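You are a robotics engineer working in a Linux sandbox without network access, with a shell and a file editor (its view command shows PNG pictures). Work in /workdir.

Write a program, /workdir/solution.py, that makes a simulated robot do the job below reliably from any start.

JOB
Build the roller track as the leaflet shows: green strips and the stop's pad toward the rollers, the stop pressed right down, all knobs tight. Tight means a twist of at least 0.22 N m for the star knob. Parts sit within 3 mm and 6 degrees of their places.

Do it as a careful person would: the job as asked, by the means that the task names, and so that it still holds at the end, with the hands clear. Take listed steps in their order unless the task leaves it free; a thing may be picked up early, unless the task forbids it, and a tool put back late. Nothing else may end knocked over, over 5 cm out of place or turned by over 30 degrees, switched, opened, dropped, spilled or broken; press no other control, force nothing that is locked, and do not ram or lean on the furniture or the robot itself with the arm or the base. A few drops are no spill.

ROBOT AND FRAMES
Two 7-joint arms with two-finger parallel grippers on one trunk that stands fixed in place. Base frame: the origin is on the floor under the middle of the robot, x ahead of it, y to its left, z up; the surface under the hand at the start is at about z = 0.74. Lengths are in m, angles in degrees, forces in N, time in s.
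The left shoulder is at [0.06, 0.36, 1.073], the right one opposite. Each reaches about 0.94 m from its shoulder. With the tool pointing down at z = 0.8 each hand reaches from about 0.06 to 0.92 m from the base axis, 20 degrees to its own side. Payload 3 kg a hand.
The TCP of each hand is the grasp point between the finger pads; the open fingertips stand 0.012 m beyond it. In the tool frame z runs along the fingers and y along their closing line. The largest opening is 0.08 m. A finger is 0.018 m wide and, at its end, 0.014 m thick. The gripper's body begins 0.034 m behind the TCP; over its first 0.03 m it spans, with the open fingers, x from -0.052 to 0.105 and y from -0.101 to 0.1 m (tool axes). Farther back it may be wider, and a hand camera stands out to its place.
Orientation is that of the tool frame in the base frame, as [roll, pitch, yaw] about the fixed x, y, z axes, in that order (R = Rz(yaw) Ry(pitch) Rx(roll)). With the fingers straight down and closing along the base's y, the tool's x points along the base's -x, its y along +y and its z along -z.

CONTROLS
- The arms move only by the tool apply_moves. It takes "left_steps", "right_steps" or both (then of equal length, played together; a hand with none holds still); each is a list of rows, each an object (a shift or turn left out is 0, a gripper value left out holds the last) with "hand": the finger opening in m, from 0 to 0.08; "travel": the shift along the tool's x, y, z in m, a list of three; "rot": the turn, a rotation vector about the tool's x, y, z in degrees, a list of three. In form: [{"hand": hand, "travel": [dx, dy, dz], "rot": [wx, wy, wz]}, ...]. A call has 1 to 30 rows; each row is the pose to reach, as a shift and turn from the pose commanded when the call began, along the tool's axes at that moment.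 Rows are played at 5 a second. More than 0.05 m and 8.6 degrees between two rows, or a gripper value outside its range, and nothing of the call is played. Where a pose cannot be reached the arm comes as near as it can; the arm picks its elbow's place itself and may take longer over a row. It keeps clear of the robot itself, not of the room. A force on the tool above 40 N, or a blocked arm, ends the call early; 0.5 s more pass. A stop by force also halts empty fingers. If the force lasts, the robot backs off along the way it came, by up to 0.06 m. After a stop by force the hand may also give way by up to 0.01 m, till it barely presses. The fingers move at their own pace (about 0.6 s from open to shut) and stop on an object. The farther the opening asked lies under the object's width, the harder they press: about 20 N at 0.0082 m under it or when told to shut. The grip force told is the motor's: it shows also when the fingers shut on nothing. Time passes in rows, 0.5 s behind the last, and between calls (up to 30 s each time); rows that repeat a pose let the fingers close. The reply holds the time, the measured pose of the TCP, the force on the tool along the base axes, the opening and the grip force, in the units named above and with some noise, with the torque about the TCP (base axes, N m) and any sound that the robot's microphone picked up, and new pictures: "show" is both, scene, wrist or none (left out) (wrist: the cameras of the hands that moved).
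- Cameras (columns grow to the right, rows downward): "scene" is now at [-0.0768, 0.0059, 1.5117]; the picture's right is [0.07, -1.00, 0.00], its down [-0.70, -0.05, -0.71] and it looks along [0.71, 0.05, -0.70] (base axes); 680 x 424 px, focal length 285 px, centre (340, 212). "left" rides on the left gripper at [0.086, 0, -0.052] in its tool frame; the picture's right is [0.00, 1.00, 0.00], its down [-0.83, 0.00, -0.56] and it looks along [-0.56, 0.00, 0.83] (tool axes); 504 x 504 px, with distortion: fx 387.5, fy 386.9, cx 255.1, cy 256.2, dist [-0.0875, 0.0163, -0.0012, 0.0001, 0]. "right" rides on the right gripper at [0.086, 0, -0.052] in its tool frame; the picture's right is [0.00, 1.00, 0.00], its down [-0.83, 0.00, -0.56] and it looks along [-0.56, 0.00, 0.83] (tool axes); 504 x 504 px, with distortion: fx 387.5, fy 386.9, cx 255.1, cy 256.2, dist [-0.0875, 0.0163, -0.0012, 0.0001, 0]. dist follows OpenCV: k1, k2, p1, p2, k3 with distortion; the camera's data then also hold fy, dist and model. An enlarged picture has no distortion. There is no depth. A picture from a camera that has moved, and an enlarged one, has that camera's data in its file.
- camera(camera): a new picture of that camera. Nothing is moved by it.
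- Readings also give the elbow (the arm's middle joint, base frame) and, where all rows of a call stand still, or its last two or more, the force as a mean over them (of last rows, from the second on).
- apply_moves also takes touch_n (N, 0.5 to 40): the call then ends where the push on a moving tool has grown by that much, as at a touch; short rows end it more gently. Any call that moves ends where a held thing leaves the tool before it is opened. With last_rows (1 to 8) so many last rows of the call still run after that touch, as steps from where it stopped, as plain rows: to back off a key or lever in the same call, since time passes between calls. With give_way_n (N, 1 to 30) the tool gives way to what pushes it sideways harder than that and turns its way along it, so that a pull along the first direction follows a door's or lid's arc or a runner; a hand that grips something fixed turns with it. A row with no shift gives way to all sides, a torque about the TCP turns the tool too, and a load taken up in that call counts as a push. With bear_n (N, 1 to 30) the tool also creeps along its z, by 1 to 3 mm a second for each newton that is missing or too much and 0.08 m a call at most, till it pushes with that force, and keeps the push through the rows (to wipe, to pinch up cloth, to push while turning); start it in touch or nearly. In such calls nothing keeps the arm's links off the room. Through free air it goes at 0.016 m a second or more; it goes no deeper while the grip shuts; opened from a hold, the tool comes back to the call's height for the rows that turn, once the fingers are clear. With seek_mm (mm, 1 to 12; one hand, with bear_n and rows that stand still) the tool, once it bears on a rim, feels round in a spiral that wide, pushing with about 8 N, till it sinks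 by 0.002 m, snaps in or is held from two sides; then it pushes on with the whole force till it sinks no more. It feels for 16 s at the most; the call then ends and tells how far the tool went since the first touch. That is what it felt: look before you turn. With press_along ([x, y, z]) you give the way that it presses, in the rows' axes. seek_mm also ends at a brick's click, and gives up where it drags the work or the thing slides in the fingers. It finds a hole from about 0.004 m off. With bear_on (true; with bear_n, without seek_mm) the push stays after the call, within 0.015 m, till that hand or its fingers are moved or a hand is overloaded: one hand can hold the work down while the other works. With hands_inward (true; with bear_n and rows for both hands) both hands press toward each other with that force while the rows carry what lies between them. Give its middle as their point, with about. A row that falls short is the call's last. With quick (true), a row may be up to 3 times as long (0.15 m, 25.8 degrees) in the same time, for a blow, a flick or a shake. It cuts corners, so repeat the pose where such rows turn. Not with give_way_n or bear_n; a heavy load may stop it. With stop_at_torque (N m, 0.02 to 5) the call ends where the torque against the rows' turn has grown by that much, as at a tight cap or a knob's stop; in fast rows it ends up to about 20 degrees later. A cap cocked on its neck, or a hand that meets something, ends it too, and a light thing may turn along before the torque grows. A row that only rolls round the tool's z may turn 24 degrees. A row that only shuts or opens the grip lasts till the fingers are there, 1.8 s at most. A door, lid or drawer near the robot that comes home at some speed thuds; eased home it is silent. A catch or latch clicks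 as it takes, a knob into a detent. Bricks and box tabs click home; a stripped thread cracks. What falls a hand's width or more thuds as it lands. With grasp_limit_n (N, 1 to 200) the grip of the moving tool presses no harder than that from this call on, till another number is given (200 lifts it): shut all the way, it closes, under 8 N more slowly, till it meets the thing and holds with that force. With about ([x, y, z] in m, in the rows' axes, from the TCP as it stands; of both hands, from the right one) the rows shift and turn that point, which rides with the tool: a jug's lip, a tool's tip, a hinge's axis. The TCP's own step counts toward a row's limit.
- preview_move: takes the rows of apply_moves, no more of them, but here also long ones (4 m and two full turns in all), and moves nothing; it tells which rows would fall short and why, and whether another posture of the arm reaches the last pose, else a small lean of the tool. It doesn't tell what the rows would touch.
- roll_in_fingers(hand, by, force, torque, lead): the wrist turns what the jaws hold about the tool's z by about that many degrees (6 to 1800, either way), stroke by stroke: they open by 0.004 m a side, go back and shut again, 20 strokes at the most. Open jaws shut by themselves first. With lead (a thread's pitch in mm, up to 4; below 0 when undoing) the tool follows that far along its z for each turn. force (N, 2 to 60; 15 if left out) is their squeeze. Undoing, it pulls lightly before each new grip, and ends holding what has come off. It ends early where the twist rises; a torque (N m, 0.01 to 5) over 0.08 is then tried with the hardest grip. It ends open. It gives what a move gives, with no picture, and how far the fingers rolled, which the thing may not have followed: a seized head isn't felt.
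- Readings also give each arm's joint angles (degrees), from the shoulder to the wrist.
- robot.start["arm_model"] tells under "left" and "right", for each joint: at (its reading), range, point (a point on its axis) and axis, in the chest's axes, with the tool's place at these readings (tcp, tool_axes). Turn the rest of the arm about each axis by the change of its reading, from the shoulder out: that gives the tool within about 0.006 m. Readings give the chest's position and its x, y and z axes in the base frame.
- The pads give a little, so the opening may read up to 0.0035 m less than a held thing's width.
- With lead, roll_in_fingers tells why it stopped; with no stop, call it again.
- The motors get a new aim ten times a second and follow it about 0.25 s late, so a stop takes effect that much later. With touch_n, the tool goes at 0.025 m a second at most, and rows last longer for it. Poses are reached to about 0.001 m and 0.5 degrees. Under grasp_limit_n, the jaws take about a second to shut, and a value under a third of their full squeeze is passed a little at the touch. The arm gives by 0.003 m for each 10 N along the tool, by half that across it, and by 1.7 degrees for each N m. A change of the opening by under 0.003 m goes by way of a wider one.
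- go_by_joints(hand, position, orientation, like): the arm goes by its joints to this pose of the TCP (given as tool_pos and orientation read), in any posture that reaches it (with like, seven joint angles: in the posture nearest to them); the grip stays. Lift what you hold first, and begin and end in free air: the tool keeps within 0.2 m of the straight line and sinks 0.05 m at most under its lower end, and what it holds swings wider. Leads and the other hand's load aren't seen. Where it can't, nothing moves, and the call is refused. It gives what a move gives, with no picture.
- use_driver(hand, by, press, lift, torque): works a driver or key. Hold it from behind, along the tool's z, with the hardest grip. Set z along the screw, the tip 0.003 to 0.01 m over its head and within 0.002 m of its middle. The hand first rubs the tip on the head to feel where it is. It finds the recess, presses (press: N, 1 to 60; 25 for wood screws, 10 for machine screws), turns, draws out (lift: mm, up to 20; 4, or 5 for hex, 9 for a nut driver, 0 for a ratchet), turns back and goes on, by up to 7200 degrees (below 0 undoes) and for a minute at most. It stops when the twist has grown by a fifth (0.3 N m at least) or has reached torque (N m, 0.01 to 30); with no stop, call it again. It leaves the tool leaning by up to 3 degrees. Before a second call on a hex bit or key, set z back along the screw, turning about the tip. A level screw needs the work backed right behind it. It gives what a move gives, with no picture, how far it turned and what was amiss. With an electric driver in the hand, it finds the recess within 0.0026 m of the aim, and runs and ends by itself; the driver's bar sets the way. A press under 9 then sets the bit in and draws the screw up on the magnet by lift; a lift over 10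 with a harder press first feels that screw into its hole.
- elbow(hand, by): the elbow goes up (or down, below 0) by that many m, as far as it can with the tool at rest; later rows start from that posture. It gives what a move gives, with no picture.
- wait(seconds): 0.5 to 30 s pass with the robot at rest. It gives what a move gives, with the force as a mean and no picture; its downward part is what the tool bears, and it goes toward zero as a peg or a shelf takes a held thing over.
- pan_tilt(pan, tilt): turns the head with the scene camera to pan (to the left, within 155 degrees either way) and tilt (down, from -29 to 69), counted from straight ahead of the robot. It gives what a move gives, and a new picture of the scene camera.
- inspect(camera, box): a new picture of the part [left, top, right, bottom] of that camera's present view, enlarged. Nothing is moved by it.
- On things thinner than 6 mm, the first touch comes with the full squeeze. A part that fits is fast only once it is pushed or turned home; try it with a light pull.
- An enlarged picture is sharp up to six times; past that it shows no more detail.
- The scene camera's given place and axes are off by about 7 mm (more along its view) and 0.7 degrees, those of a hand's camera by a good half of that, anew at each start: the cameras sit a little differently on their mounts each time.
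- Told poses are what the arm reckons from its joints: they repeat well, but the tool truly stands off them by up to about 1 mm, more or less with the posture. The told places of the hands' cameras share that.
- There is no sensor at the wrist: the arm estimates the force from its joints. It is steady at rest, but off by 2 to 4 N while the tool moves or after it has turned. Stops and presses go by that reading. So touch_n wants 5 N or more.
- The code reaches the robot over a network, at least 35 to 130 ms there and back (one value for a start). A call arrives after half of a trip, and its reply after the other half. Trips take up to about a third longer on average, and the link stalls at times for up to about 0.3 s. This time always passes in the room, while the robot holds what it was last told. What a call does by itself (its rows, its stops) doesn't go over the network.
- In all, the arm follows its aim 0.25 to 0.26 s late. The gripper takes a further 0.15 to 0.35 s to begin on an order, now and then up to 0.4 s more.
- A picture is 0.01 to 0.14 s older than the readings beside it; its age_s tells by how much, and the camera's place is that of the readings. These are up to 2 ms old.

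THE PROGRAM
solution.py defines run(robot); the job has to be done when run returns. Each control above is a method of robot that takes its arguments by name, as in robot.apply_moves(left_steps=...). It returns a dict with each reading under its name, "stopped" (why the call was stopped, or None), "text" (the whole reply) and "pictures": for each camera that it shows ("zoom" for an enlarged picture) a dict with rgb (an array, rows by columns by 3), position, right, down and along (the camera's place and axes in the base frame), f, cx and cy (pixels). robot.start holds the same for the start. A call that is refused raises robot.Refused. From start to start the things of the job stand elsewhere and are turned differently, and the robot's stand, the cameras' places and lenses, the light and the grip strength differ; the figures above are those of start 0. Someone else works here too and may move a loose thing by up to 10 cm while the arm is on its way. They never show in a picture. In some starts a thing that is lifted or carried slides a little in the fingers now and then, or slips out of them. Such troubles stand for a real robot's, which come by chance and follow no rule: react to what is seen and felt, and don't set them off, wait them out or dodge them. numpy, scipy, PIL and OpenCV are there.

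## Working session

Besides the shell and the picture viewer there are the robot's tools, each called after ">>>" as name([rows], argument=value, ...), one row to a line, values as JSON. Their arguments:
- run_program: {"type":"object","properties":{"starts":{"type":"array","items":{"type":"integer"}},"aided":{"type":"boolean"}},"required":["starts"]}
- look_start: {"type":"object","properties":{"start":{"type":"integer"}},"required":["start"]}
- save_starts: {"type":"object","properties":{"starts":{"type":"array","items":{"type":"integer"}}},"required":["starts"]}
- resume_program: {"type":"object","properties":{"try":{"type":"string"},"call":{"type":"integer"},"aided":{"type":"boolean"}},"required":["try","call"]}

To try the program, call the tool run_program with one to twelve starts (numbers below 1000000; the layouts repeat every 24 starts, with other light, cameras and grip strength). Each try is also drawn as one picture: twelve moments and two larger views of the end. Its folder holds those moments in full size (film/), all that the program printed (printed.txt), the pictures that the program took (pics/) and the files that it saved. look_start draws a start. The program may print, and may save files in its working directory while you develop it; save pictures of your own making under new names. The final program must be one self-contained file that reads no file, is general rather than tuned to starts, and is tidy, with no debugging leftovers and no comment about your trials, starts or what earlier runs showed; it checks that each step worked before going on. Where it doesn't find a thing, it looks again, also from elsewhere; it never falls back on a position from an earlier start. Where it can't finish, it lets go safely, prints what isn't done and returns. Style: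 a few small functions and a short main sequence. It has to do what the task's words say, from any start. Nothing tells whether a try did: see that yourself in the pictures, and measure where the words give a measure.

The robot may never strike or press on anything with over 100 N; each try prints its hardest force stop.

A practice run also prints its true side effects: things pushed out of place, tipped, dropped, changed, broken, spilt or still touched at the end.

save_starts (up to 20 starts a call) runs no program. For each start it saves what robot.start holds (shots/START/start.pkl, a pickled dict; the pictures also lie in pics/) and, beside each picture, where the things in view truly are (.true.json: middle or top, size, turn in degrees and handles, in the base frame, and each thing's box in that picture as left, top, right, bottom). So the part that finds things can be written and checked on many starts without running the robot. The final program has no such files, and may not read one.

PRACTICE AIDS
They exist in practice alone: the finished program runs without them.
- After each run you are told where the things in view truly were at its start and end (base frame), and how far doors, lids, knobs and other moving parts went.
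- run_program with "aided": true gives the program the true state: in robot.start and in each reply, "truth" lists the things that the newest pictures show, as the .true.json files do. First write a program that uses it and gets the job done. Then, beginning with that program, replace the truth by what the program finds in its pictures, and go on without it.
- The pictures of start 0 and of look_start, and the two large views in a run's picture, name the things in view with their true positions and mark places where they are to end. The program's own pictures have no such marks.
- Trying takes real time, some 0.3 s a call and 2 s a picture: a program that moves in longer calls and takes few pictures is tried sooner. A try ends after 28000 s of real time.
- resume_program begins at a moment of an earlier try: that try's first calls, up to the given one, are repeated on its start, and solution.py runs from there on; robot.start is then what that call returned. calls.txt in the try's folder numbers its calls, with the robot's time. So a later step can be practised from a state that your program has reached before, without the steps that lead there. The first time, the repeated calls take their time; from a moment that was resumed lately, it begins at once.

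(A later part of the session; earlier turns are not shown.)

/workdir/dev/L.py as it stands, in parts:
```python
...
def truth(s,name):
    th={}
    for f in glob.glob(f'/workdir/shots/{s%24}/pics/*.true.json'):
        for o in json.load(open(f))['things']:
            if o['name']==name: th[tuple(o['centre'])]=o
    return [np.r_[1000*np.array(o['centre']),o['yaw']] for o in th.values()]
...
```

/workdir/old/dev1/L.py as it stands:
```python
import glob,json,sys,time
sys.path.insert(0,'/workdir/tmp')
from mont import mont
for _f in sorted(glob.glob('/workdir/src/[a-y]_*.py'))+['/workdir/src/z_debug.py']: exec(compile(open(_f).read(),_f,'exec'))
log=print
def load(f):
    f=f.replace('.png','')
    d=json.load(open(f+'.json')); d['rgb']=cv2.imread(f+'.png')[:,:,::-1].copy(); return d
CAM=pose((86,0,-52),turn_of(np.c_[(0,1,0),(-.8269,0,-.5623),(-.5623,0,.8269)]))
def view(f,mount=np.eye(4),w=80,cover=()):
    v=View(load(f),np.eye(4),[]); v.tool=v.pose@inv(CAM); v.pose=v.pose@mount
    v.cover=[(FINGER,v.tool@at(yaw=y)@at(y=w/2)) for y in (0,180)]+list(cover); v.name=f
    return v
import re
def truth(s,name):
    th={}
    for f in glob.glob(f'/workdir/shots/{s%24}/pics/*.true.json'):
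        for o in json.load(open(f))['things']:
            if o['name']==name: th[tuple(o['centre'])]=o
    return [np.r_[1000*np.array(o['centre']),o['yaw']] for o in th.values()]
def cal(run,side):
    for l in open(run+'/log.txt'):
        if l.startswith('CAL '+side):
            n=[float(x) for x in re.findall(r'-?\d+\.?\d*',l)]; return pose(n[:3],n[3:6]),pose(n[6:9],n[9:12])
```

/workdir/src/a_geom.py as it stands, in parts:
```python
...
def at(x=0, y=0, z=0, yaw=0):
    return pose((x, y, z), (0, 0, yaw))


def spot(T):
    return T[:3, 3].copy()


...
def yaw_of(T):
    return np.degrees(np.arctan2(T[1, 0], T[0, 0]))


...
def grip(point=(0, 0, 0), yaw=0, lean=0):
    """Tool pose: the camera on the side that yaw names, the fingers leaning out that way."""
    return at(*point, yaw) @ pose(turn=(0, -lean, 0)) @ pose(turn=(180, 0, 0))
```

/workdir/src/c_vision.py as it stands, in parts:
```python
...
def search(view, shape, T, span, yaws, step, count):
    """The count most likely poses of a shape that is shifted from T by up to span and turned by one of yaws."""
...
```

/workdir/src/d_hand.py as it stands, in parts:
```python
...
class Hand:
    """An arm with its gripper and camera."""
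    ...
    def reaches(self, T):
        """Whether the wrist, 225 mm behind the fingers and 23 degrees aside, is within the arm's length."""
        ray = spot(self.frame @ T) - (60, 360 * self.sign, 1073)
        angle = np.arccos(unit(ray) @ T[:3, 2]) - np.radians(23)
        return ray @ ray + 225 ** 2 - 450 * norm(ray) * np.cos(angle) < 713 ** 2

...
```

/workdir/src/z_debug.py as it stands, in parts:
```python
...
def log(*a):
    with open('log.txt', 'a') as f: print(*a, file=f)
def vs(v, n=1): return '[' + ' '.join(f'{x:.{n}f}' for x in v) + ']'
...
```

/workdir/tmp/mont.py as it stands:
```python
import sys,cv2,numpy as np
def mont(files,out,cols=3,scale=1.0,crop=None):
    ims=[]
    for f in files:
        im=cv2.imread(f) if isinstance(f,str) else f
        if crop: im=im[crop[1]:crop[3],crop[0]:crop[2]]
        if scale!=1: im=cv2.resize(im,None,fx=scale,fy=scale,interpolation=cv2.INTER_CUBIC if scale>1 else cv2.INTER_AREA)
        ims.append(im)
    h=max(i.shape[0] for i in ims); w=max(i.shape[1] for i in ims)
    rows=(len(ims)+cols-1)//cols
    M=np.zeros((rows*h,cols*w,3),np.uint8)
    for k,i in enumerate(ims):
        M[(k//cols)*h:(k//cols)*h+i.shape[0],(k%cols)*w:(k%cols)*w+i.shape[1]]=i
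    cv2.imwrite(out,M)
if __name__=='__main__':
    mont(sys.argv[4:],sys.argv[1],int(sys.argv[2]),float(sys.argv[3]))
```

```bash
cd /workdir; dev/lg 023_start5 'NR>14 && NR<34'; dev/lg 023_start10 'NR>14 && NR<27'; ls runs/023_start5 | head -30
```

```text
 #18 l 28.5 [10.0 59.9 219.7] yaw 19.8 lean 19.9 F [1.0 0.6 1.3] w 80.0 0.1 q [28 48 -6 68 -12 51 -129] 
 #20 l 30.6 [-11.9 102.4 163.7] yaw -19.9 lean 45.2 F [2.6 -0.5 0.8] w 80.0 0.0 q [17 43 -2 100 -31 -9 -152] 
CAL [-2.84 -0.45 3.39 0.08 0.28 0.09 -1.92 1.08 -3.88 0.20 0.14 -0.03] q 0.65
STEP 2 fit_roller left call 21 04:07:01
 #22 l 32.9 [-37.1 90.8 200.6] yaw -19.6 lean 45.4 F [2.1 0.9 2.5] w 80.0 0.0 q [14 38 2 101 -32 -5 -152] 
 #23 l 35.4 [-89.8 350.1 332.2] yaw 90.1 lean 24.9 F [2.4 -0.3 0.4] w 80.0 0.1 q [24 26 -22 87 -16 72 -81] 
 seen 0024_l steel roller [-73.0 359.5 17.5]8:0.64 [-31.0 147.3 17.7]0:0.51 [-57.8 243.9 17.9]8:0.49 [-57.5 241.0 18.0]2:0.36 [-73.5 365.4 17.8]-3:0.27 [-1.0 147.2 17.4]-
 #25 l 43.3 [-106.0 355.6 161.2] yaw 7.9 lean 29.8 F [1.5 0.9 1.7] w 80.0 0.1 q [0 26 -3 122 -24 4 -151] 
 seen 0026_l steel roller [-72.9 359.4 18.1]7:0.79 [-73.9 364.3 17.8]14:0.27 [-72.6 355.0 18.2]1:0.23 [-88.2 357.4 17.9]8:0.12 [-58.8 361.8 17.9]6:0.09 [-62.6 360.8 18.2]
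 #27 l 45.0 [-72.3 358.9 64.9] yaw 6.9 lean 29.9 F [1.7 -1.0 3.2] w 45.0 0.1 q [1 42 -6 110 -26 -3 -149] 
 #28 l 47.7 [-71.7 358.5 27.7] yaw 6.8 lean 29.9 F [1.2 0.3 1.7] w 45.0 0.1 q [4 48 -8 108 -26 -6 -147] TOUCH 
 #29 l 48.8 [-71.9 360.0 28.1] yaw 7.0 lean 29.8 F [-0.1 -0.1 0.3] w 45.0 0.0 q [3 48 -8 108 -27 -5 -147] TOUCH 
TROUBLE 29 the fingers don't get round the steel roller
 #30 l 50.2 [-72.7 359.2 28.6] yaw 7.0 lean 30.1 F [0.6 -0.3 1.5] w 54.9 0.1 q [3 48 -8 108 -27 -6 -146] 
 #31 l 51.8 [-72.4 358.9 86.9] yaw 7.4 lean 30.2 F [-0.8 -1.3 -0.6] w 54.9 0.0 q [-0 39 -4 112 -28 -1 -147] 
 #32 l 53.0 [-72.7 359.0 200.7] yaw 7.4 lean 30.2 F [0.0 0.2 -1.0] w 54.9 0.0 q [-10 26 7 115 -26 11 -153] 
 #33 l 55.5 [-89.7 349.3 332.1] yaw 90.1 lean 24.8 F [-0.7 -1.5 -1.5] w 54.9 0.1 q [25 26 -24 87 -15 71 -81] 
 seen 0034_l steel roller [-31.2 146.9 17.5]0:0.70 [-73.1 359.3 17.4]8:0.70 [-57.9 243.8 18.0]8:0.43 [-57.8 241.4 17.9]2:0.42 [-73.3 364.6 17.7]-4:0.24 [-92.1 187.4 18.2]
 #35 l 63.6 [-105.9 356.1 161.3] yaw 7.6 lean 30.0 F [-1.3 -0.6 -0.2] w 80.0 0.1 q [-0 26 -3 122 -25 3 -151] 
 #18 l 29.9 [9.5 59.5 218.8] yaw 19.7 lean 20.2 F [1.0 -2.1 6.4] w 80.2 0.0 q [28 48 -6 68 -13 51 -129] 
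 #20 l 32.1 [-12.0 102.5 164.0] yaw -20.0 lean 44.9 F [-0.2 -3.7 6.6] w 80.2 0.0 q [18 42 -3 100 -31 -9 -151] 
CAL [-1.62 -0.35 -6.79 0.01 0.45 0.53 -1.17 -2.73 4.78 0.45 0.06 -0.57] q 0.60
STEP 2 fit_roller left call 21 04:07:00
 #22 l 34.4 [-40.9 93.0 198.8] yaw -20.4 lean 44.5 F [0.2 -4.7 7.1] w 80.2 0.1 q [15 38 1 101 -32 -5 -152] 
 #23 l 37.0 [-90.1 349.5 332.1] yaw 90.0 lean 25.0 F [0.7 -3.8 2.4] w 80.2 0.0 q [25 26 -24 87 -16 71 -81] 
 seen 0024_l steel roller [-89.7 341.3 18.2]2:0.62 [-86.0 225.5 18.2]0:0.50 [-29.5 146.4 17.9]-0:0.48 [-86.1 221.7 18.0]-6:0.32 [-74.2 98.0 18.2]90:0.28 [-89.6 346.8 18.0
 #25 l 45.3 [-122.3 341.0 161.8] yaw 1.9 lean 29.8 F [-0.3 -1.8 5.8] w 80.2 0.1 q [-4 24 2 125 -24 1 -157] 
 seen 0026_l steel roller [-89.6 342.8 19.4]2:0.73 [-90.0 347.1 19.2]8:0.25 [-89.7 337.8 19.2]-5:0.20 [-91.1 352.0 18.6]15:0.14 [-104.9 342.3 18.9]2:0.12 [-76.8 343.3 18.
 #27 l 47.1 [-90.0 342.4 66.3] yaw 2.0 lean 29.8 F [0.5 -3.2 5.5] w 44.8 0.0 q [0 41 -4 114 -26 -6 -153] 
 #28 l 49.8 [-89.7 342.7 30.5] yaw 2.0 lean 29.8 F [-0.7 0.2 2.1] w 44.8 0.1 q [3 46 -7 112 -26 -8 -151] TOUCH 
 #29 l 51.0 [-89.4 342.3 30.3] yaw 1.9 lean 29.8 F [-0.6 0.6 0.5] w 44.8 0.2 q [3 46 -7 112 -26 -8 -151] TOUCH 
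calls.txt
film
film.png
log.txt
o_0024_l.jpg
o_0026_l.jpg
o_0034_l.jpg
o_0036_l.jpg
o_0044_l.jpg
o_0046_l.jpg
o_0054_l.jpg
o_0056_l.jpg
pics
printed.txt
solution.py
states.txt
views.txt
```

```bash
cd /workdir && dev/lg 023_start3 '/STEP|TROUBLE|CAL|END/' 110
```

```text
STEP 0 find_frame right call 2 04:06:19
CAL [4.91 1.75 -12.07 0.14 0.06 0.17 -1.27 -2.79 13.06 -0.07 0.27 -0.04] q 0.67
STEP 1 find_frame left call 11 04:06:39
CAL [4.96 -5.67 -7.56 -0.45 0.25 -0.16 -1.31 1.04 10.10 0.00 -0.46 -0.13] q 0.62
STEP 2 fit_roller left call 21 04:07:02
STEP 3 fit_roller left call 80 04:09:13
STEP 4 fit_roller right call 99 04:10:00
STEP 5 fit_roller right call 122 04:10:57
STEP 6 fit_roller left call 144 04:11:54
STEP 7 fit_roller right call 167 04:12:51
STEP 8 pass_stop left call 190 04:13:50
STEP 9 fit_stop right call 209 04:14:53
STEP 10 press_stop right call 235 04:16:03
STEP 11 fit_near_rail right call 241 04:16:18
STEP 12 pass_far_rail left call 271 04:17:39
STEP 13 fit_far_rail left call 291 04:18:36
STEP 14 pass_knob right call 315 04:19:32
STEP 15 start_knob left call 335 04:20:12
STEP 16 tighten_knob left call 356 04:20:55
TROUBLE 470 stopped in row 2 (left hand): the force on the tool passed its limit at 40 N (the readings are fro
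STEP 17 pass_knob right call 580 04:32:22
STEP 18 start_knob left call 599 04:33:06
TROUBLE 609 the knob isn't seen where it should be
TROUBLE 623 the knob has moved
TROUBLE 636 the knob isn't seen where it should be
STEP 19 tighten_knob left call 668 04:35:23
TROUBLE 669 the knob isn't on its stud
TROUBLE 673 the knob isn't on its stud
TROUBLE 730 the knob doesn't sit right
STEP 20 start_knob right call 789 04:40:29
STEP 21 tighten_knob right call 809 04:41:18
TROUBLE 898 the knob isn't on its stud
TROUBLE 902 the knob isn't on its stud
TROUBLE 906 the knob isn't on its stud
END 910 04:46:38
```

```bash
cd /workdir && dev/lg 023_start3 '/STEP 2 /,/STEP 4 /' 150 | grep -v 'FRAME\|(14,)\|(30,)\|(60,)' | sed -E 's/ q \[.*\]//' | head -75; ls runs/023_start5/film; python3 tmp/mont.py tmp/a.png 3 0.8 runs/023_start5/o_0026_l.jpg runs/023_start3/o_0029_l.jpg runs/023_start3/o_0035_l.jpg
```

```text
STEP 2 fit_roller left call 21 04:07:02
 #22 l 35.3 [-40.1 89.5 199.4] yaw -20.2 lean 45.2 F [0.5 0.6 3.2] w 80.2 0.1 
 #23 l 38.0 [-90.1 349.8 332.0] yaw 90.1 lean 24.8 F [-0.5 -0.1 2.7] w 80.2 0.2 
 seen 0024_l steel roller [18.0 345.0 17.8]-26:0.49 [-30.1 148.8 18.1]-0:0.45 [-33.6 238.3 17.5]-23:0.36 [-0.4 148.6 17.8]-0:0.28 [13.7 148.5 17.7]-0:
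 #25 l 46.5 [-10.7 360.1 161.8] yaw -26.4 lean 30.2 F [0.2 -1.3 4.4] w 80.2 0.1 
 seen 0026_l steel roller [18.3 344.7 17.9]-26:0.67 [17.4 342.9 18.4]-30:0.29 [19.9 348.4 18.0]-20:0.20 [15.2 339.0 18.5]-35:0.16 [8.0 348.2 17.2]-21:
 #27 l 48.2 [17.9 343.5 65.5] yaw -25.9 lean 29.7 F [-1.0 -1.4 3.7] w 44.8 0.0 
 #28 l 50.6 [18.3 344.6 20.1] yaw -25.9 lean 29.7 F [0.0 1.9 2.6] w 44.8 0.1 
 #30 l 52.8 [17.4 343.7 20.0] yaw -25.9 lean 29.8 F [-1.9 -0.2 3.2] w 29.3 21.7 
 #31 l 56.8 [-1.2 138.5 80.7] yaw -0.3 lean 29.8 F [0.9 -1.4 -1.8] w 29.3 21.7 
 fit measure 0032_l ROLLER (6,) d [0.4 -0.1 -0.1] [-0.0 -0.1 -0.4] at [0.7 139.8 77.9] [0.1 -0.0 -0.5] q 0.52
 #33 l 58.6 [-0.4 137.6 59.9] yaw 0.2 lean 30.3 F [-0.2 0.2 -1.6] w 29.3 22.1 
 #34 l 59.6 [-1.2 139.0 59.7] yaw 0.2 lean 30.3 F [0.7 0.0 -2.0] w 29.3 21.7 
 fit measure 0035_l ROLLER (6,) d [-0.0 -0.5 0.2] [-0.0 0.6 0.1] at [-0.2 140.5 60.2] [0.1 0.7 0.1] q 0.64
 #36 l 61.0 [-1.2 138.2 59.5] yaw 0.2 lean 31.1 F [1.0 -0.2 -1.9] w 29.3 22.5 
 #37 l 62.1 [-1.2 138.2 59.6] yaw 0.2 lean 31.1 F [1.0 -0.1 -1.8] w 29.3 21.8 
 fit measure 0038_l ROLLER (6,) d [0.2 0.2 0.0] [-0.0 0.2 0.1] at [-0.0 139.8 60.2] [0.1 0.2 0.2] q 0.72
 #39 l 65.3 [-0.3 138.7 40.3] yaw 0.5 lean 31.1 F [-0.8 0.4 3.6] w 29.3 21.5 
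 fit measure 0040_l ROLLER (6,) d [-0.7 0.7 1.9] [-0.0 0.7 -0.2] at [0.2 141.0 42.8] [-0.4 0.9 0.0] q 0.53
 #41 l 67.3 [-0.8 138.5 55.6] yaw 0.5 lean 31.4 F [-0.3 0.1 -1.7] w 29.3 21.7 
 fit measure 0042_l ROLLER (6,) d [0.4 -0.4 -1.5] [-0.0 0.6 -0.0] at [0.0 140.5 56.8] [-0.4 1.7 0.0] q 0.65
 #43 l 68.8 [-1.1 137.6 58.7] yaw 0.1 lean 32.9 F [-1.2 -0.2 -1.7] w 29.3 21.8 
 #44 l 69.8 [-1.2 137.6 58.7] yaw 0.1 lean 33.4 F [-1.2 0.0 -1.1] w 29.3 21.9 
 fit measure 0045_l ROLLER (6,) d [0.9 0.1 -0.2] [-0.0 -0.0 0.1] at [0.5 139.7 59.8] [0.2 -0.3 0.1] q 0.72
 #46 l 71.3 [-1.0 138.6 58.9] yaw 0.2 lean 32.8 F [-1.6 0.1 -0.9] w 29.3 22.4 
 #47 l 72.3 [-1.8 137.9 58.4] yaw 0.0 lean 32.8 F [-1.8 1.0 -0.4] w 29.3 22.2 
 fit measure 0048_l ROLLER (6,) d [-0.8 -0.2 -0.0] [-0.0 -0.4 0.1] at [-0.9 139.7 59.3] [-0.3 -0.2 -0.2] q 0.75
 #49 l 73.8 [-1.0 138.1 58.8] yaw -0.4 lean 32.8 F [-1.0 1.3 -0.3] w 29.3 22.1 
 #50 l 74.8 [-0.7 138.6 59.7] yaw 0.2 lean 32.8 F [-1.9 1.5 -0.4] w 29.3 22.1 
 fit measure 0051_l ROLLER (6,) d [0.2 -0.3 -0.3] [0.0 -0.8 -0.0] at [0.4 140.1 60.4] [0.2 -1.0 0.3] q 0.57
 #52 l 76.3 [-1.3 138.6 59.2] yaw 0.0 lean 31.8 F [-0.7 1.0 -1.7] w 29.3 22.0 
 #53 l 77.3 [-1.0 138.6 59.3] yaw 0.2 lean 31.8 F [-1.1 0.7 -0.7] w 29.3 21.9 
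 fit measure 0054_l ROLLER (6,) d [-0.3 0.2 0.1] [-0.0 0.1 0.0] at [-0.2 140.2 60.2] [0.2 0.3 0.3] q 0.57
 #55 l 79.0 [-1.0 138.6 58.7] yaw -0.3 lean 32.3 F [-0.5 0.1 -1.3] w 29.3 22.6 
 #56 l 80.2 [-0.7 137.9 58.4] yaw -0.1 lean 32.8 F [-0.5 0.1 -0.9] w 29.3 22.2 
 fit measure 0057_l ROLLER (6,) d [0.3 0.7 -0.3] [-0.0 0.3 0.0] at [0.4 140.1 59.4] [-0.4 -0.1 -0.2] q 0.70
 #58 l 81.6 [-0.4 138.2 59.2] yaw -0.4 lean 32.8 F [0.2 0.7 -0.7] w 29.3 22.1 
 #59 l 82.6 [-1.3 137.8 59.4] yaw -0.1 lean 32.4 F [0.0 1.0 -1.4] w 29.3 21.8 
 #60 l 85.5 [-1.9 138.0 40.3] yaw -0.1 lean 32.4 F [0.5 0.7 4.0] w 29.3 22.3 
 fit measure 0061_l ROLLER (6,) d [-0.2 -0.2 0.6] [-0.0 0.8 -0.2] at [-1.0 140.0 41.8] [0.1 1.1 -0.1] q 0.55
 #62 l 87.5 [-1.7 137.5 55.0] yaw -0.1 lean 32.4 F [-0.4 -1.5 -1.9] w 29.3 22.2 
 fit measure 0063_l ROLLER (6,) d [0.8 -0.7 -1.0] [0.0 1.6 -0.1] at [-1.0 139.2 56.8] [0.2 1.7 -0.2] q 0.56
 #64 l 88.8 [-0.8 138.1 58.1] yaw 0.2 lean 34.3 F [-1.0 -0.8 -0.8] w 29.3 21.7 
 #65 l 89.9 [-0.4 138.4 58.1] yaw 0.4 lean 34.2 F [-0.7 -0.3 -1.0] w 29.3 22.2 
 fit measure 0066_l ROLLER (6,) d [0.4 -0.1 -0.6] [-0.0 0.0 0.1] at [0.6 140.0 59.3] [0.2 -0.0 0.5] q 0.70
 #67 l 91.2 [-1.4 138.8 58.5] yaw 0.3 lean 33.9 F [-0.6 -0.4 -1.4] w 29.3 22.6 
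 #68 l 92.3 [-0.4 137.7 58.8] yaw -0.3 lean 34.2 F [-0.8 -0.5 -0.8] w 29.3 22.2 
 fit measure 0069_l ROLLER (6,) d [-0.2 0.0 0.1] [-0.0 -0.2 0.1] at [0.5 139.4 60.1] [0.2 -0.3 -0.2] q 0.63
 #70 l 93.7 [-1.1 138.6 58.7] yaw 0.1 lean 33.9 F [-0.3 -1.1 -1.4] w 29.3 22.1 
 #71 l 94.7 [-1.1 138.5 59.1] yaw 0.0 lean 33.9 F [-0.4 -1.5 -1.4] w 29.3 21.9 
 fit measure 0072_l ROLLER (6,) d [-0.1 0.0 -0.5] [-0.0 -1.0 0.2] at [-0.2 140.2 59.8] [0.1 -0.9 0.3] q 0.46
 #73 l 96.2 [-1.1 138.3 58.9] yaw -0.1 lean 33.1 F [-0.4 -0.7 -0.9] w 29.3 22.6 
 #74 l 97.2 [-0.9 138.2 59.3] yaw -0.1 lean 33.1 F [-0.1 -0.6 -0.8] w 29.3 22.3 
 fit measure 0075_l ROLLER (6,) d [-0.2 -0.2 0.3] [0.0 0.6 -0.2] at [-0.2 139.7 60.3] [-0.2 0.5 -0.2] q 0.64
 #76 l 100.4 [-0.4 138.0 40.2] yaw -0.1 lean 32.8 F [0.2 0.2 1.9] w 29.3 22.0 
 fit measure 0077_l ROLLER (6,) d [-0.5 0.4 -0.5] [-0.0 -0.9 0.1] at [-0.2 139.8 40.6] [-0.2 -0.1 -0.1] q 0.49
 #78 l 103.0 [-0.7 138.0 40.1] yaw -0.1 lean 32.7 F [-0.4 -0.9 0.2] w 39.1 0.0 
 #79 l 104.7 [-1.0 137.8 98.7] yaw -0.1 lean 32.9 F [-1.2 -0.4 -1.4] w 39.1 0.0 
 fit measure 0080_l ROLLER (6,) d [0.2 -0.1 0.2] [-0.0 -0.0 -0.0] at [0.2 139.9 40.2] [-0.0 -0.0 -0.0] q 0.64
STEP 3 fit_roller left call 80 04:09:13
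 #81 l 106.4 [-1.2 138.3 199.8] yaw -0.2 lean 32.9 F [-0.5 -0.7 -0.5] w 39.1 0.1 
 #82 l 108.5 [-90.0 349.3 331.7] yaw 90.1 lean 24.9 F [-0.9 0.5 -0.3] w 39.1 0.1 
 seen 0083_l steel roller [-34.9 236.7 17.9]-26:0.38 [-75.2 99.5 17.9]90:0.36 [-75.3 99.1 17.9]-89:0.35 [-35.0 230.3 18.0]-16:0.20 [-78.4 194.2 17.5]-
 #84 l 116.9 [-64.6 251.3 161.8] yaw -26.0 lean 29.8 F [-1.1 0.1 -0.3] w 79.4 0.0 
 seen 0085_l steel roller [-32.6 239.5 18.0]-26:0.68 [-33.2 238.2 18.1]-28:0.43 [-31.9 240.7 17.9]-30:0.27 [-35.5 234.3 18.2]-34:0.20 [-23.3 225.0 18.
 #86 l 118.7 [-32.3 240.2 65.2] yaw -26.5 lean 29.8 F [-1.1 0.3 -1.4] w 45.2 0.1 
 #87 l 121.2 [-32.2 239.5 20.0] yaw -26.5 lean 29.9 F [0.6 -0.5 1.6] w 45.2 0.1 
 #89 l 122.8 [-32.3 240.2 20.1] yaw -26.2 lean 29.9 F [1.0 -0.1 4.1] w 29.3 22.1 
 #90 l 126.4 [-0.6 85.0 81.8] yaw 0.0 lean 30.1 F [0.2 -0.8 -0.5] w 29.3 21.6 
 fit measure 0091_l ROLLER (6,) d [0.3 0.3 0.1] [0.0 -0.4 0.2] at [0.3 83.8 79.4] [-0.0 -0.5 0.3] q 0.11
 #92 l 128.3 [-0.7 83.2 60.1] yaw -0.1 lean 31.4 F [0.7 -0.1 -0.7] w 29.3 21.9 
 #93 l 129.3 [-0.5 83.2 59.4] yaw -0.6 lean 31.4 F [1.0 0.3 -1.0] w 29.3 21.8 
 fit measure 0094_l ROLLER (6,) d [-0.2 0.0 0.4] [0.0 0.2 -0.1] at [-0.3 84.3 60.0] [0.1 0.3 -0.4] q 0.72
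 #95 l 132.5 [-0.1 82.7 40.7] yaw -0.4 lean 31.7 F [-0.5 0.2 4.7] w 29.3 22.0 
 fit measure 0096_l ROLLER (6,) d [0.2 -0.0 -0.2] [0.0 1.8 -0.1] at [0.4 83.8 41.0] [0.1 1.8 -0.2] q 0.50
00_0s.png
01_13s.png
02_20s.png
03_31s.png
04_49s.png
05_55s.png
06_69s.png
07_76s.png
08_88s.png
09_103s.png
10_108s.png
11_115s.png
```

```bash
cd /workdir/dev && cat > t29.py <<'E'
from L import *
class R:
    def wait(s,seconds): return {f'{a}_{k}':v for a in('left','right') for k,v in dict(tool_pos=[0,0,0],orientation=[0,0,0],width=0).items()}
Hand.note=_note=sys.modules['L']._note
l,r=Hand(R(),'left'),Hand(R(),'right'); F=at(827,12,740); l.frame=r.frame=F
def lay(s,name): return [at(*(o[:3]-spot(F)),o[3]) for o in truth(s,name)]
if __name__=='__main__':
  for h,y in (l,140),(l,84),(l,28),(r,28),(r,-28),(l,-84),(r,-84),(r,-140):
    print(h.side,y,[next((le for le in range(0,60) if h.reaches(grip((o,y,44),0,le))),None) for o in (0,-10,-20,-30,-40)])
  for s in range(24):
    print(s,' '.join(f'{vs(spot(T)[:2],0)}{yaw_of(T)+90:.0f}' for n in ('brake roller','end stop') for T in lay(s,n)),'|',' '.join(f'{vs(spot(T)[:2],0)}' for T in sorted(lay(s,'steel roller'),key=lambda T:-T[1,3])),'|',' '.join(f'{vs(spot(T)[:2],0)}{yaw_of(T):.0f}' for T in lay(s,'guide rail')))
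E
python3 t29.py
```

```text
left 140 [0, 0, 0, 0, 0]
left 84 [5, 2, 0, 0, 0]
left 28 [12, 9, 6, 3, 0]
right 28 [29, 24, 20, 16, 13]
right -28 [16, 13, 9, 6, 3]
left -84 [41, 34, 29, 24, 20]
right -84 [8, 5, 2, 0, 0]
right -140 [2, 0, 0, 0, 0]
0 [-98 284]15 [-104 455]7 | [-113 340] [-84 228] [-14 -257] [-10 -315] [-7 -373] | [-273 180]-85 [-221 -194]-92
1 [-53 284]-5 [-10 456]-31 | [-48 342] [-58 227] [9 -251] [1 -309] [-6 -366] | [-203 246]-84 [-197 -219]-98
2 [-104 298]-5 [27 472]-15 | [-99 356] [-109 241] [-104 -269] [-111 -327] [-117 -384] | [-253 283]-92 [-275 -259]-85
3 [-8 293]-26 [-73 445]24 | [18 345] [-33 240] [-115 -265] [-114 -323] [-114 -381] | [-239 260]-101 [-250 -254]-96
4 [-41 301]-12 [-1 438]5 | [-29 357] [-53 244] [-48 -273] [-51 -331] [-54 -389] | [-230 279]-68 [-238 -275]-88
5 [-65 302]7 [-78 443]-8 | [-72 359] [-57 244] [-60 -259] [-68 -317] [-77 -374] | [-254 234]-94 [-241 -309]-79
6 [-42 308]2 [-37 457]34 | [-44 366] [-41 250] [-53 -262] [-68 -318] [-84 -373] | [-212 144]-82 [-242 -198]-89
7 [-2 268]-2 [-106 453]-39 | [-1 326] [-4 210] [-8 -269] [9 -325] [25 -381] | [-229 227]-105 [-235 -354]-98
8 [-79 293]-3 [-170 435]11 | [-75 351] [-82 235] [-91 -260] [-92 -318] [-93 -376] | [-194 171]-91 [-237 -214]-90
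9 [-41 285]-14 [-73 452]4 | [-27 341] [-55 229] [-106 -254] [-108 -312] [-110 -370] | [-197 294]-90 [-251 -263]-95
10 [-89 284]2 [-154 421]-6 | [-91 342] [-87 226] [-36 -280] [-24 -336] [-12 -393] | [-205 174]-90 [-231 -190]-100
11 [-48 282]22 [21 461]25 | [-69 336] [-26 228] [10 -249] [6 -307] [3 -365] | [-264 180]-90 [-244 -248]-105
12 [-75 293]26 [-201 439]17 | [-100 345] [-50 240] [-91 -253] [-91 -311] [-91 -369] | [-244 210]-84 [-248 -222]-100
13 [-4 277]-8 [-187 373]-30 | [3 335] [-12 220] [-20 -257] [-19 -315] [-18 -373] | [-162 158]-95 [-232 -258]-76
14 [-106 307]-6 [-72 480]-9 | [-100 365] [-112 249] [-49 -250] [-49 -308] [-49 -366] | [-249 260]-92 [-248 -279]-85
15 [-40 287]1 [-25 464]-8 | [-41 345] [-39 229] [-49 -266] [-58 -323] [-68 -381] | [-175 235]-93 [-268 -252]-91
16 [-57 294]18 [-55 440]11 | [-74 349] [-39 238] [-7 -271] [-5 -329] [-3 -387] | [-251 254]-86 [-183 -247]-64
17 [-98 277]-2 [-39 429]7 | [-96 335] [-100 220] [-114 -265] [-113 -323] [-112 -381] | [-239 233]-80 [-245 -308]-87
18 [-28 293]-22 [-151 457]14 | [-6 347] [-50 239] [-59 -245] [-60 -303] [-62 -361] | [-272 178]-87 [-261 -336]-100
19 [25 271]-2 [-52 471]-25 | [27 329] [23 213] [-76 -255] [-74 -313] [-72 -371] | [-177 245]-115 [-237 -213]-94
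20 [-95 286]-14 [-42 449]3 | [-82 342] [-109 229] [-97 -260] [-83 -317] [-70 -373] | [-241 285]-82 [-250 -288]-102
21 [4 292]5 [-201 360]7 | [-1 350] [9 234] [-66 -280] [-70 -338] [-75 -396] | [-229 150]-85 [-219 -336]-91
22 [-75 278]-13 [-43 444]32 | [-62 335] [-87 221] [-114 -251] [-111 -309] [-109 -366] | [-232 310]-76 [-234 -284]-94
23 [9 276]-6 [-5 446]31 | [15 334] [3 218] [27 -260] [25 -318] [24 -376] | [-165 181]-107 [-214 -270]-104
```

```bash
cd /workdir && ls tmp | head -50; ls runs/003_start0/pics runs/006_start4/pics | head -40; cat dev/leaf.py | head -20
```

```text
a.png
b.png
c0.pkl
c1.pkl
frames.npy
lay.txt
mont.py
o0
o1
x5.npy
x5b.npy
runs/003_start0/pics:
000_left.json
000_left.png
000_right.json
000_right.png
000_scene.json
000_scene.png
001_zoom.json
001_zoom.png
002_zoom.json
002_zoom.png
003_zoom.json
003_zoom.png
004_zoom.json
004_zoom.png
005_zoom.json
005_zoom.png
006_zoom.json
006_zoom.png

runs/006_start4/pics:
000_left.json
000_left.png
000_right.json
000_right.png
000_scene.json
000_scene.png
003_zoom.json
003_zoom.png
004_zoom.json
004_zoom.png
005_zoom.json
005_zoom.png
006_right.json
006_right.png
008_right.json
008_right.png
009_right.json
009_right.png
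011_right.json
from core0 import *
sift=cv2.SIFT_create(contrastThreshold=0.01)
def rays(v,uv):
    K=np.array([[v.f[0],0,v.c[0]],[0,v.f[1],v.c[1]],[0,0,1]]); x=cv2.undistortPoints(uv.reshape(-1,1,2),K,v.dist)[:,0]
    return unit(np.c_[x,np.ones(len(x))]@v.T[:3,:3].T)
for d in ['runs/005_start0']+sorted(glob.glob('runs/006_*')):
    pts=[]
    for side in ('left','right'):
        vs=[View(load(f)) for f in sorted(glob.glob(f'{d}/pics/*_{side}.png'))]
        kd=[sift.detectAndCompute(cv2.resize(v.rgb,None,fx=2,fy=2),None) for v in vs]
        for i in range(len(vs)):
            for j in range(i):
                m=[a for a,b in cv2.BFMatcher().knnMatch(kd[i][1],kd[j][1],k=2) if a.distance<.75*b.distance]
                if not m: continue
                A=rays(vs[i],np.array([kd[i][0][a.queryIdx].pt for a in m])/2-.25);B=rays(vs[j],np.array([kd[j][0][a.trainIdx].pt for a in m])/2-.25)
                for a,b in zip(A,B):
                    p,q=vs[i].T[:3,3],vs[j].T[:3,3]; t=np.linalg.lstsq(np.c_[a,-b],q-p,rcond=None)[0]; X=p+a*t[0]
                    if np.linalg.norm(X-q-b*t[1])<.002 and a@b<.99 and .93<X[0]<1.15 and .75<X[2]<1.1: pts.append(X)
    P=np.array(pts)
    if len(P)<8: print(d,len(P)); continue
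```

```bash
cd /workdir && python3 tmp/mont.py tmp/a.png 3 0.7 runs/003_start0/pics/00[1-6]_zoom.png && python3 -c "
import cv2;print(cv2.imread('/workdir/tmp/a.png').shape)"
```

```text
(594, 1428, 3)
```

View /workdir/tmp/a.png

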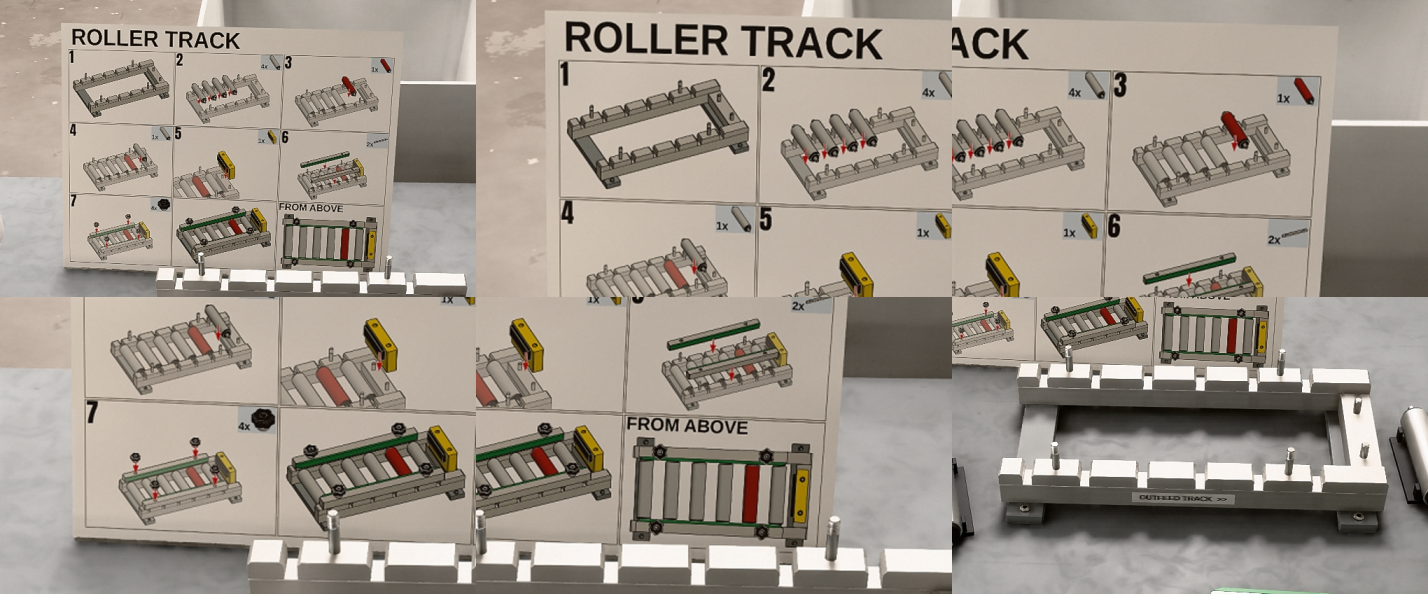

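```bash
cd /workdir && cat > dev/lb <<'E'
#!/usr/bin/env python3
# brief log: lb RUN first_call last_call
import sys,re,glob
a,b=int(sys.argv[2]),int(sys.argv[3]); call=0; best=None; moves=len(sys.argv)<5
def flush():
    global best
    if best: print(best[1]); best=None
for l in open(glob.glob(f'/workdir/runs/{sys.argv[1]}')[0]+'/log.txt'):
    m=re.search(r'#(\d+)|(\d{4})_[lr]|call (\d+)',l)
    if m: call=int(next(g for g in m.groups() if g))
    if not a<=call<=b: continue
    l=re.sub(r' +',' ',l.rstrip()).replace('-0.0','0').replace('.0 ',' ').replace('.0]',']')
    if l.startswith(' fit'):
        if 'FRAME' in l: fr=' F'+re.search(r'd (\[.*?\])',l)[1]+l.split()[-1]; continue
        q=float(l.split()[-1]); t=re.sub(r'(d \[.*?\]) \[.*?\]',r'\1',l).replace(' fit measure','  m').replace(' fit ','  ')+(fr if 'measure' in l else '')
        if best and best[2]!=call: flush()
        if not best or q>best[0]+.02: best=(q,t,call)
        continue
    flush()
    if l.startswith(' #'):
        if moves or 'TOUCH' in l or 'stopped' in l: print(re.sub(r' q \[.*?\]| M \[.*?\]|yaw |lean ','',l)[:150] if 'Q' not in sys.argv[0] else l[:190])
    else: print(l[:125])
flush()
E
chmod +x dev/lb; ln -sf lb dev/lbQ; dev/lb 023_start3 190 356 x
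```

```text
  m 0190_r ROLLER (60,) d [-1.3 0.1 0.3] at [-1.3 -139.9 40.3] [0 -0.2 -0.1] q 0.57 F[0.2 -0.2 0.3]0.55
STEP 8 pass_stop left call 190 04:13:50
 seen 0194_l stop [-71.2 441.6 0]24:0.79 [-70.6 440.2 0.3]-156:0.42 [-72.5 445.3 -0.1]17:0.27
 seen 0196_l stop [-70.5 441 -0.8]24:0.82 [-63.8 444.1 -0.2]24:0.18 [-85.1 434.4 -0.4]24:0.04
  take 0199_l STOP (14,) d [0.6 -0.7 -0.2] at [-69.9 440.4 -1] [0 0 24.3] q 0.57
  m 0202_l STOP (14,) d [1.5 1.6 -0.3] at [-77.6 1.9 75.9] [-0.2 0.4 -89.6] q 0.55 F[-0.1 0 -0.3]0.83
  m 0205_l STOP (6,) d [-0.1 0.5 0.1] at [-79.6 0.1 58] [0 -0.3 -90.2] q 0.56 F[-0.3 0 -0.3]1.00
  m 0207_l STOP (6,) d [-0.1 -0.1 0.1] at [-79.8 0 50] [-0.1 -0.2 -90.1] q 0.56 F[0 0 0]0.00
STEP 9 fit_stop right call 209 04:14:53
 seen 0213_r stop [-80.1 0.5 49.9]-90:0.81 [-80 9.9 50]-90:0.23 [-80.1 -15.4 50.1]-90:0.08 [-80 16.7 50.3]-90:0.06
  take 0216_r STOP (14,) d [-0.2 -0.3 -0.6] at [-80.3 0.2 49.3] [0 -0.1 -90.1] q 0.66
  m 0219_r STOP (6,) d [-1.6 -0.2 0.5] at [-0.5 -190 75.8] [0.1 -0.1 -0.1] q 0.61 F[0.5 0.1 -0.2]0.51
  m 0222_r STOP (6,) d [-0.1 -0.2 -0.3] at [0.6 -190.8 54.3] [-0.2 0 0.1] q 0.61 F[0.5 0.4 -0.6]0.32
  m 0225_r STOP (6,) d [0.2 -0.2 0] at [0.6 -189.5 55.2] [0.3 0 0.1] q 0.58 F[0.6 0.3 -0.4]0.40
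 #226 r 351.9 [1.3 -185.8 92.6] 0.4 0.2 F [-2 -1.2 1.7] w 31.9 21.9 TOUCH
 #227 r 353.4 [1.1 -185.8 92.3] 0.3 0.1 F [-0.6 -0.6 -0.1] w 31.9 21.8 TOUCH
  m 0228_r STOP (6,) d [-0.1 0 0.2] at [0.1 -190.4 50.4] [0.1 -0.1 0] q 0.60 F[0.4 0.3 -0.5]0.40
  m 0230_r STOP (6,) d [0 0 0.1] at [0.1 -189.9 54.5] [0.1 0 0] q 0.60 F[0.5 0.2 -0.4]0.34
 #231 r 358.2 [1.5 -186.2 83.5] 0.3 0.3 F [1 -0.9 -0.7] w 31.9 21.9 TOUCH
 #232 r 359.8 [1.5 -186.3 83.4] 0.3 0.1 F [0.1 -1.4 1.9] w 31.9 21.9 TOUCH
  m 0233_r STOP (6,) d [-0.2 0.2 0.2] at [0.2 -190.7 41.8] [0 0 0.1] q 0.65 F[0.4 0.2 -0.5]0.36
STEP 10 press_stop right call 235 04:16:03
  m 0241_r STOP (6,) d [-0.4 1.1 -0.5] at [-0.4 -188.9 35.5] [0 0 0.1] q 0.89 F[1.1 -1.2 0.7]0.55
STEP 11 fit_near_rail right call 241 04:16:18
 seen 0245_r rail [-251.7 -253.7 -0.3]-96:0.74 [-248.5 -254 0.4]-94:0.38 [-255.9 -293.8 -0.6]-96:0.07 [-247.6 -212.9 -0.6]-96
 seen 0247_r rail [-251.6 -254.4 -0.2]-96:0.98 [-252.5 -263.2 -0.3]-96:0.12 [-250.7 -245.5 -0.4]-96:0.11
  take 0250_r RAIL (14,) d [0.1 0 0] at [-251.5 -254.5 -0.2] [-0.1 0 -95.9] q 0.84
  m 0255_r RAIL (6,) d [-0.4 1 -0.1] at [-78.5 0.7 103.3] [0 0.5 -90.4] q 0.84 F[-0.3 -1.5 -0.6]0.53
  m 0259_r RAIL (30,) d [0.3 0.1 -0.1] at [-78.6 0.8 82.9] [-0.2 0 -89.8] q 0.77 F[-0.3 -1.7 -0.4]0.48
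  m 0263_r RAIL (6,) d [-0.3 -0.5 0] at [-79.4 -0.1 82.8] [-0.5 0.1 -89.8] q 0.76 F[-0.3 -1.7 -0.5]0.47
  m 0266_r RAIL (6,) d [-0.2 0.8 0.2] at [-79.7 1.2 49.7] [-0.4 0.6 -90.1] q 0.54 F[-0.2 -1.5 -0.5]0.38
  m 0270_r RAIL (30,) d [-0.1 -0.6 -0.4] at [-79.1 -0.6 49.6] [-0.1 -0.1 -90] q 0.44 F[-0.4 0 -0.3]0.35
STEP 12 pass_far_rail left call 271 04:17:39
 seen 0275_l rail [-241.2 260.7 -0.8]-101:0.90 [-238.4 260.1 0]-99:0.47 [-249.8 213.9 -0.2]-101:0.10 [-235.9 287.5 0]-101:0.0
 seen 0277_l rail [-241.5 260.7 -1.1]-101:0.99 [-240 269.2 -0.3]-101:0.12 [-243.5 250.4 -0.3]-101:0.11
  take 0280_l RAIL (14,) d [0 0 0] at [-241.5 260.7 -1.1] [-0.1 0.1 -100.8] q 0.87
  m 0284_l RAIL (6,) d [1.6 0 0.2] at [-25.5 56 82.9] [0.2 -0.4 84] q 0.88 F[0.3 0.2 0.6]0.71
  m 0287_l RAIL (14,) d [0.5 0 -0.2] at [-27.3 55.2 64.6] [0.2 -0.3 83.9] q 0.92 F[0 0.2 0.4]0.40
  m 0289_l RAIL (6,) d [-0.2 0.1 0.2] at [-27.2 54.9 54.7] [0.1 -0.6 83.9] q 0.96 F[0 0 0]0.00
STEP 13 fit_far_rail left call 291 04:18:36
  m 0297_l RAIL (6,) d [-0.4 2.4 -0.3] at [-27.6 57.3 54.4] [0.1 -0.5 83.8] q 0.89 F[-0.5 -0.4 0.1]0.69
  m 0304_l RAIL (6,) d [0.6 0.4 -0.9] at [79.6 0.4 87.1] [0.6 -0.2 90.3] q 0.60 F[0.1 0.3 0.1]0.52
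  m 0307_l RAIL (6,) d [-0.3 0 0.4] at [79.3 -0.2 81.9] [0.4 0.1 90.2] q 0.70 F[0 0 0.1]0.50
  m 0310_l RAIL (6,) d [-0.6 -0.1 0.8] at [79 0.2 82.3] [0.2 0.3 90] q 0.70 F[0 0.1 0.2]0.49
  m 0314_l RAIL (6,) d [-0.9 0.9 -1.6] at [78.1 0.9 48.4] [2.1 1.3 89.9] q 0.59 F[-0.1 -0.5 0.2]0.68
STEP 14 pass_knob right call 315 04:19:32
 seen 0320_r knob [-201.7 -462.4 -0.3]-15:0.71 [26.4 -347.1 -0.1]-17:0.66 [-100.7 -512.4 -0.1]13:0.65 [28 -495.1 0]-16:0.62 [
 seen 0322_r knob [-200.3 -462.3 0.1]-16:0.65 [-208.3 -468.3 -0.1]-29:0.15 [-194.1 -454.9 -0.2]-2:0.14 [-190.6 -464.9 -0.5]-1
  take 0325_r KNOB (14,) d [-0.1 -0.2 0.6] at [-200.4 -462.5 0.7] [0 0 -16.3] q 0.43
  m 0328_r KNOB (6,) d [-1 0.8 0.4] at [-165.7 0.1 28.8] [0.3 -0.3 -16.6] q 0.50 F[0 0 0]0.00
  m 0331_r KNOB (6,) d [0 0.2 -0.2] at [-165.2 0.2 7.6] [0.2 0.2 -16.8] q 0.44 F[0 0 0]0.00
  m 0333_r KNOB (6,) d [0 -0.4 -0.1] at [-164.8 0.5 -0.3] [0.1 0.4 -17] q 0.41 F[0 0 0]0.00
STEP 15 start_knob left call 335 04:20:12
 seen 0339_l knob [-164.8 2 -1.8]-17:0.84
  take 0342_l KNOB (14,) d [-0.3 -0.2 0.4] at [-165.1 1.8 -1.5] [0.1 0.3 -16.9] q 0.38
  m 0345_l KNOB (6,) d [0.4 2.3 0.9] at [79 115.5 105.5] [0.3 -0.7 -20.6] q 0.41 F[-0.4 -0.6 0.1]0.57
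  m 0348_l KNOB (6,) d [0.4 0.8 0.3] at [79.3 112.8 83.4] [0.1 0.3 -21.2] q 0.51 F[-0.5 -1 -0.2]0.40
  m 0351_l KNOB (6,) d [0.1 -0.4 0.2] at [79.5 111.9 83.4] [0.1 0.1 -20.8] q 0.48 F[-0.9 -1 -0.2]0.48
  m 0353_l KNOB (6,) d [-0.3 0 -1.4] at [79.4 112.8 77.8] [0.1 0.5 -20.4] q 0.45 F[-0.6 -0.5 0]0.39
  see_knob 0356_l KNOB (10,) d [-0.1 -0.2 0.3] at [78.9 111.8 77.3] [0.1 0.1 -1.6] q 0.54
STEP 16 tighten_knob left call 356 04:20:55
```

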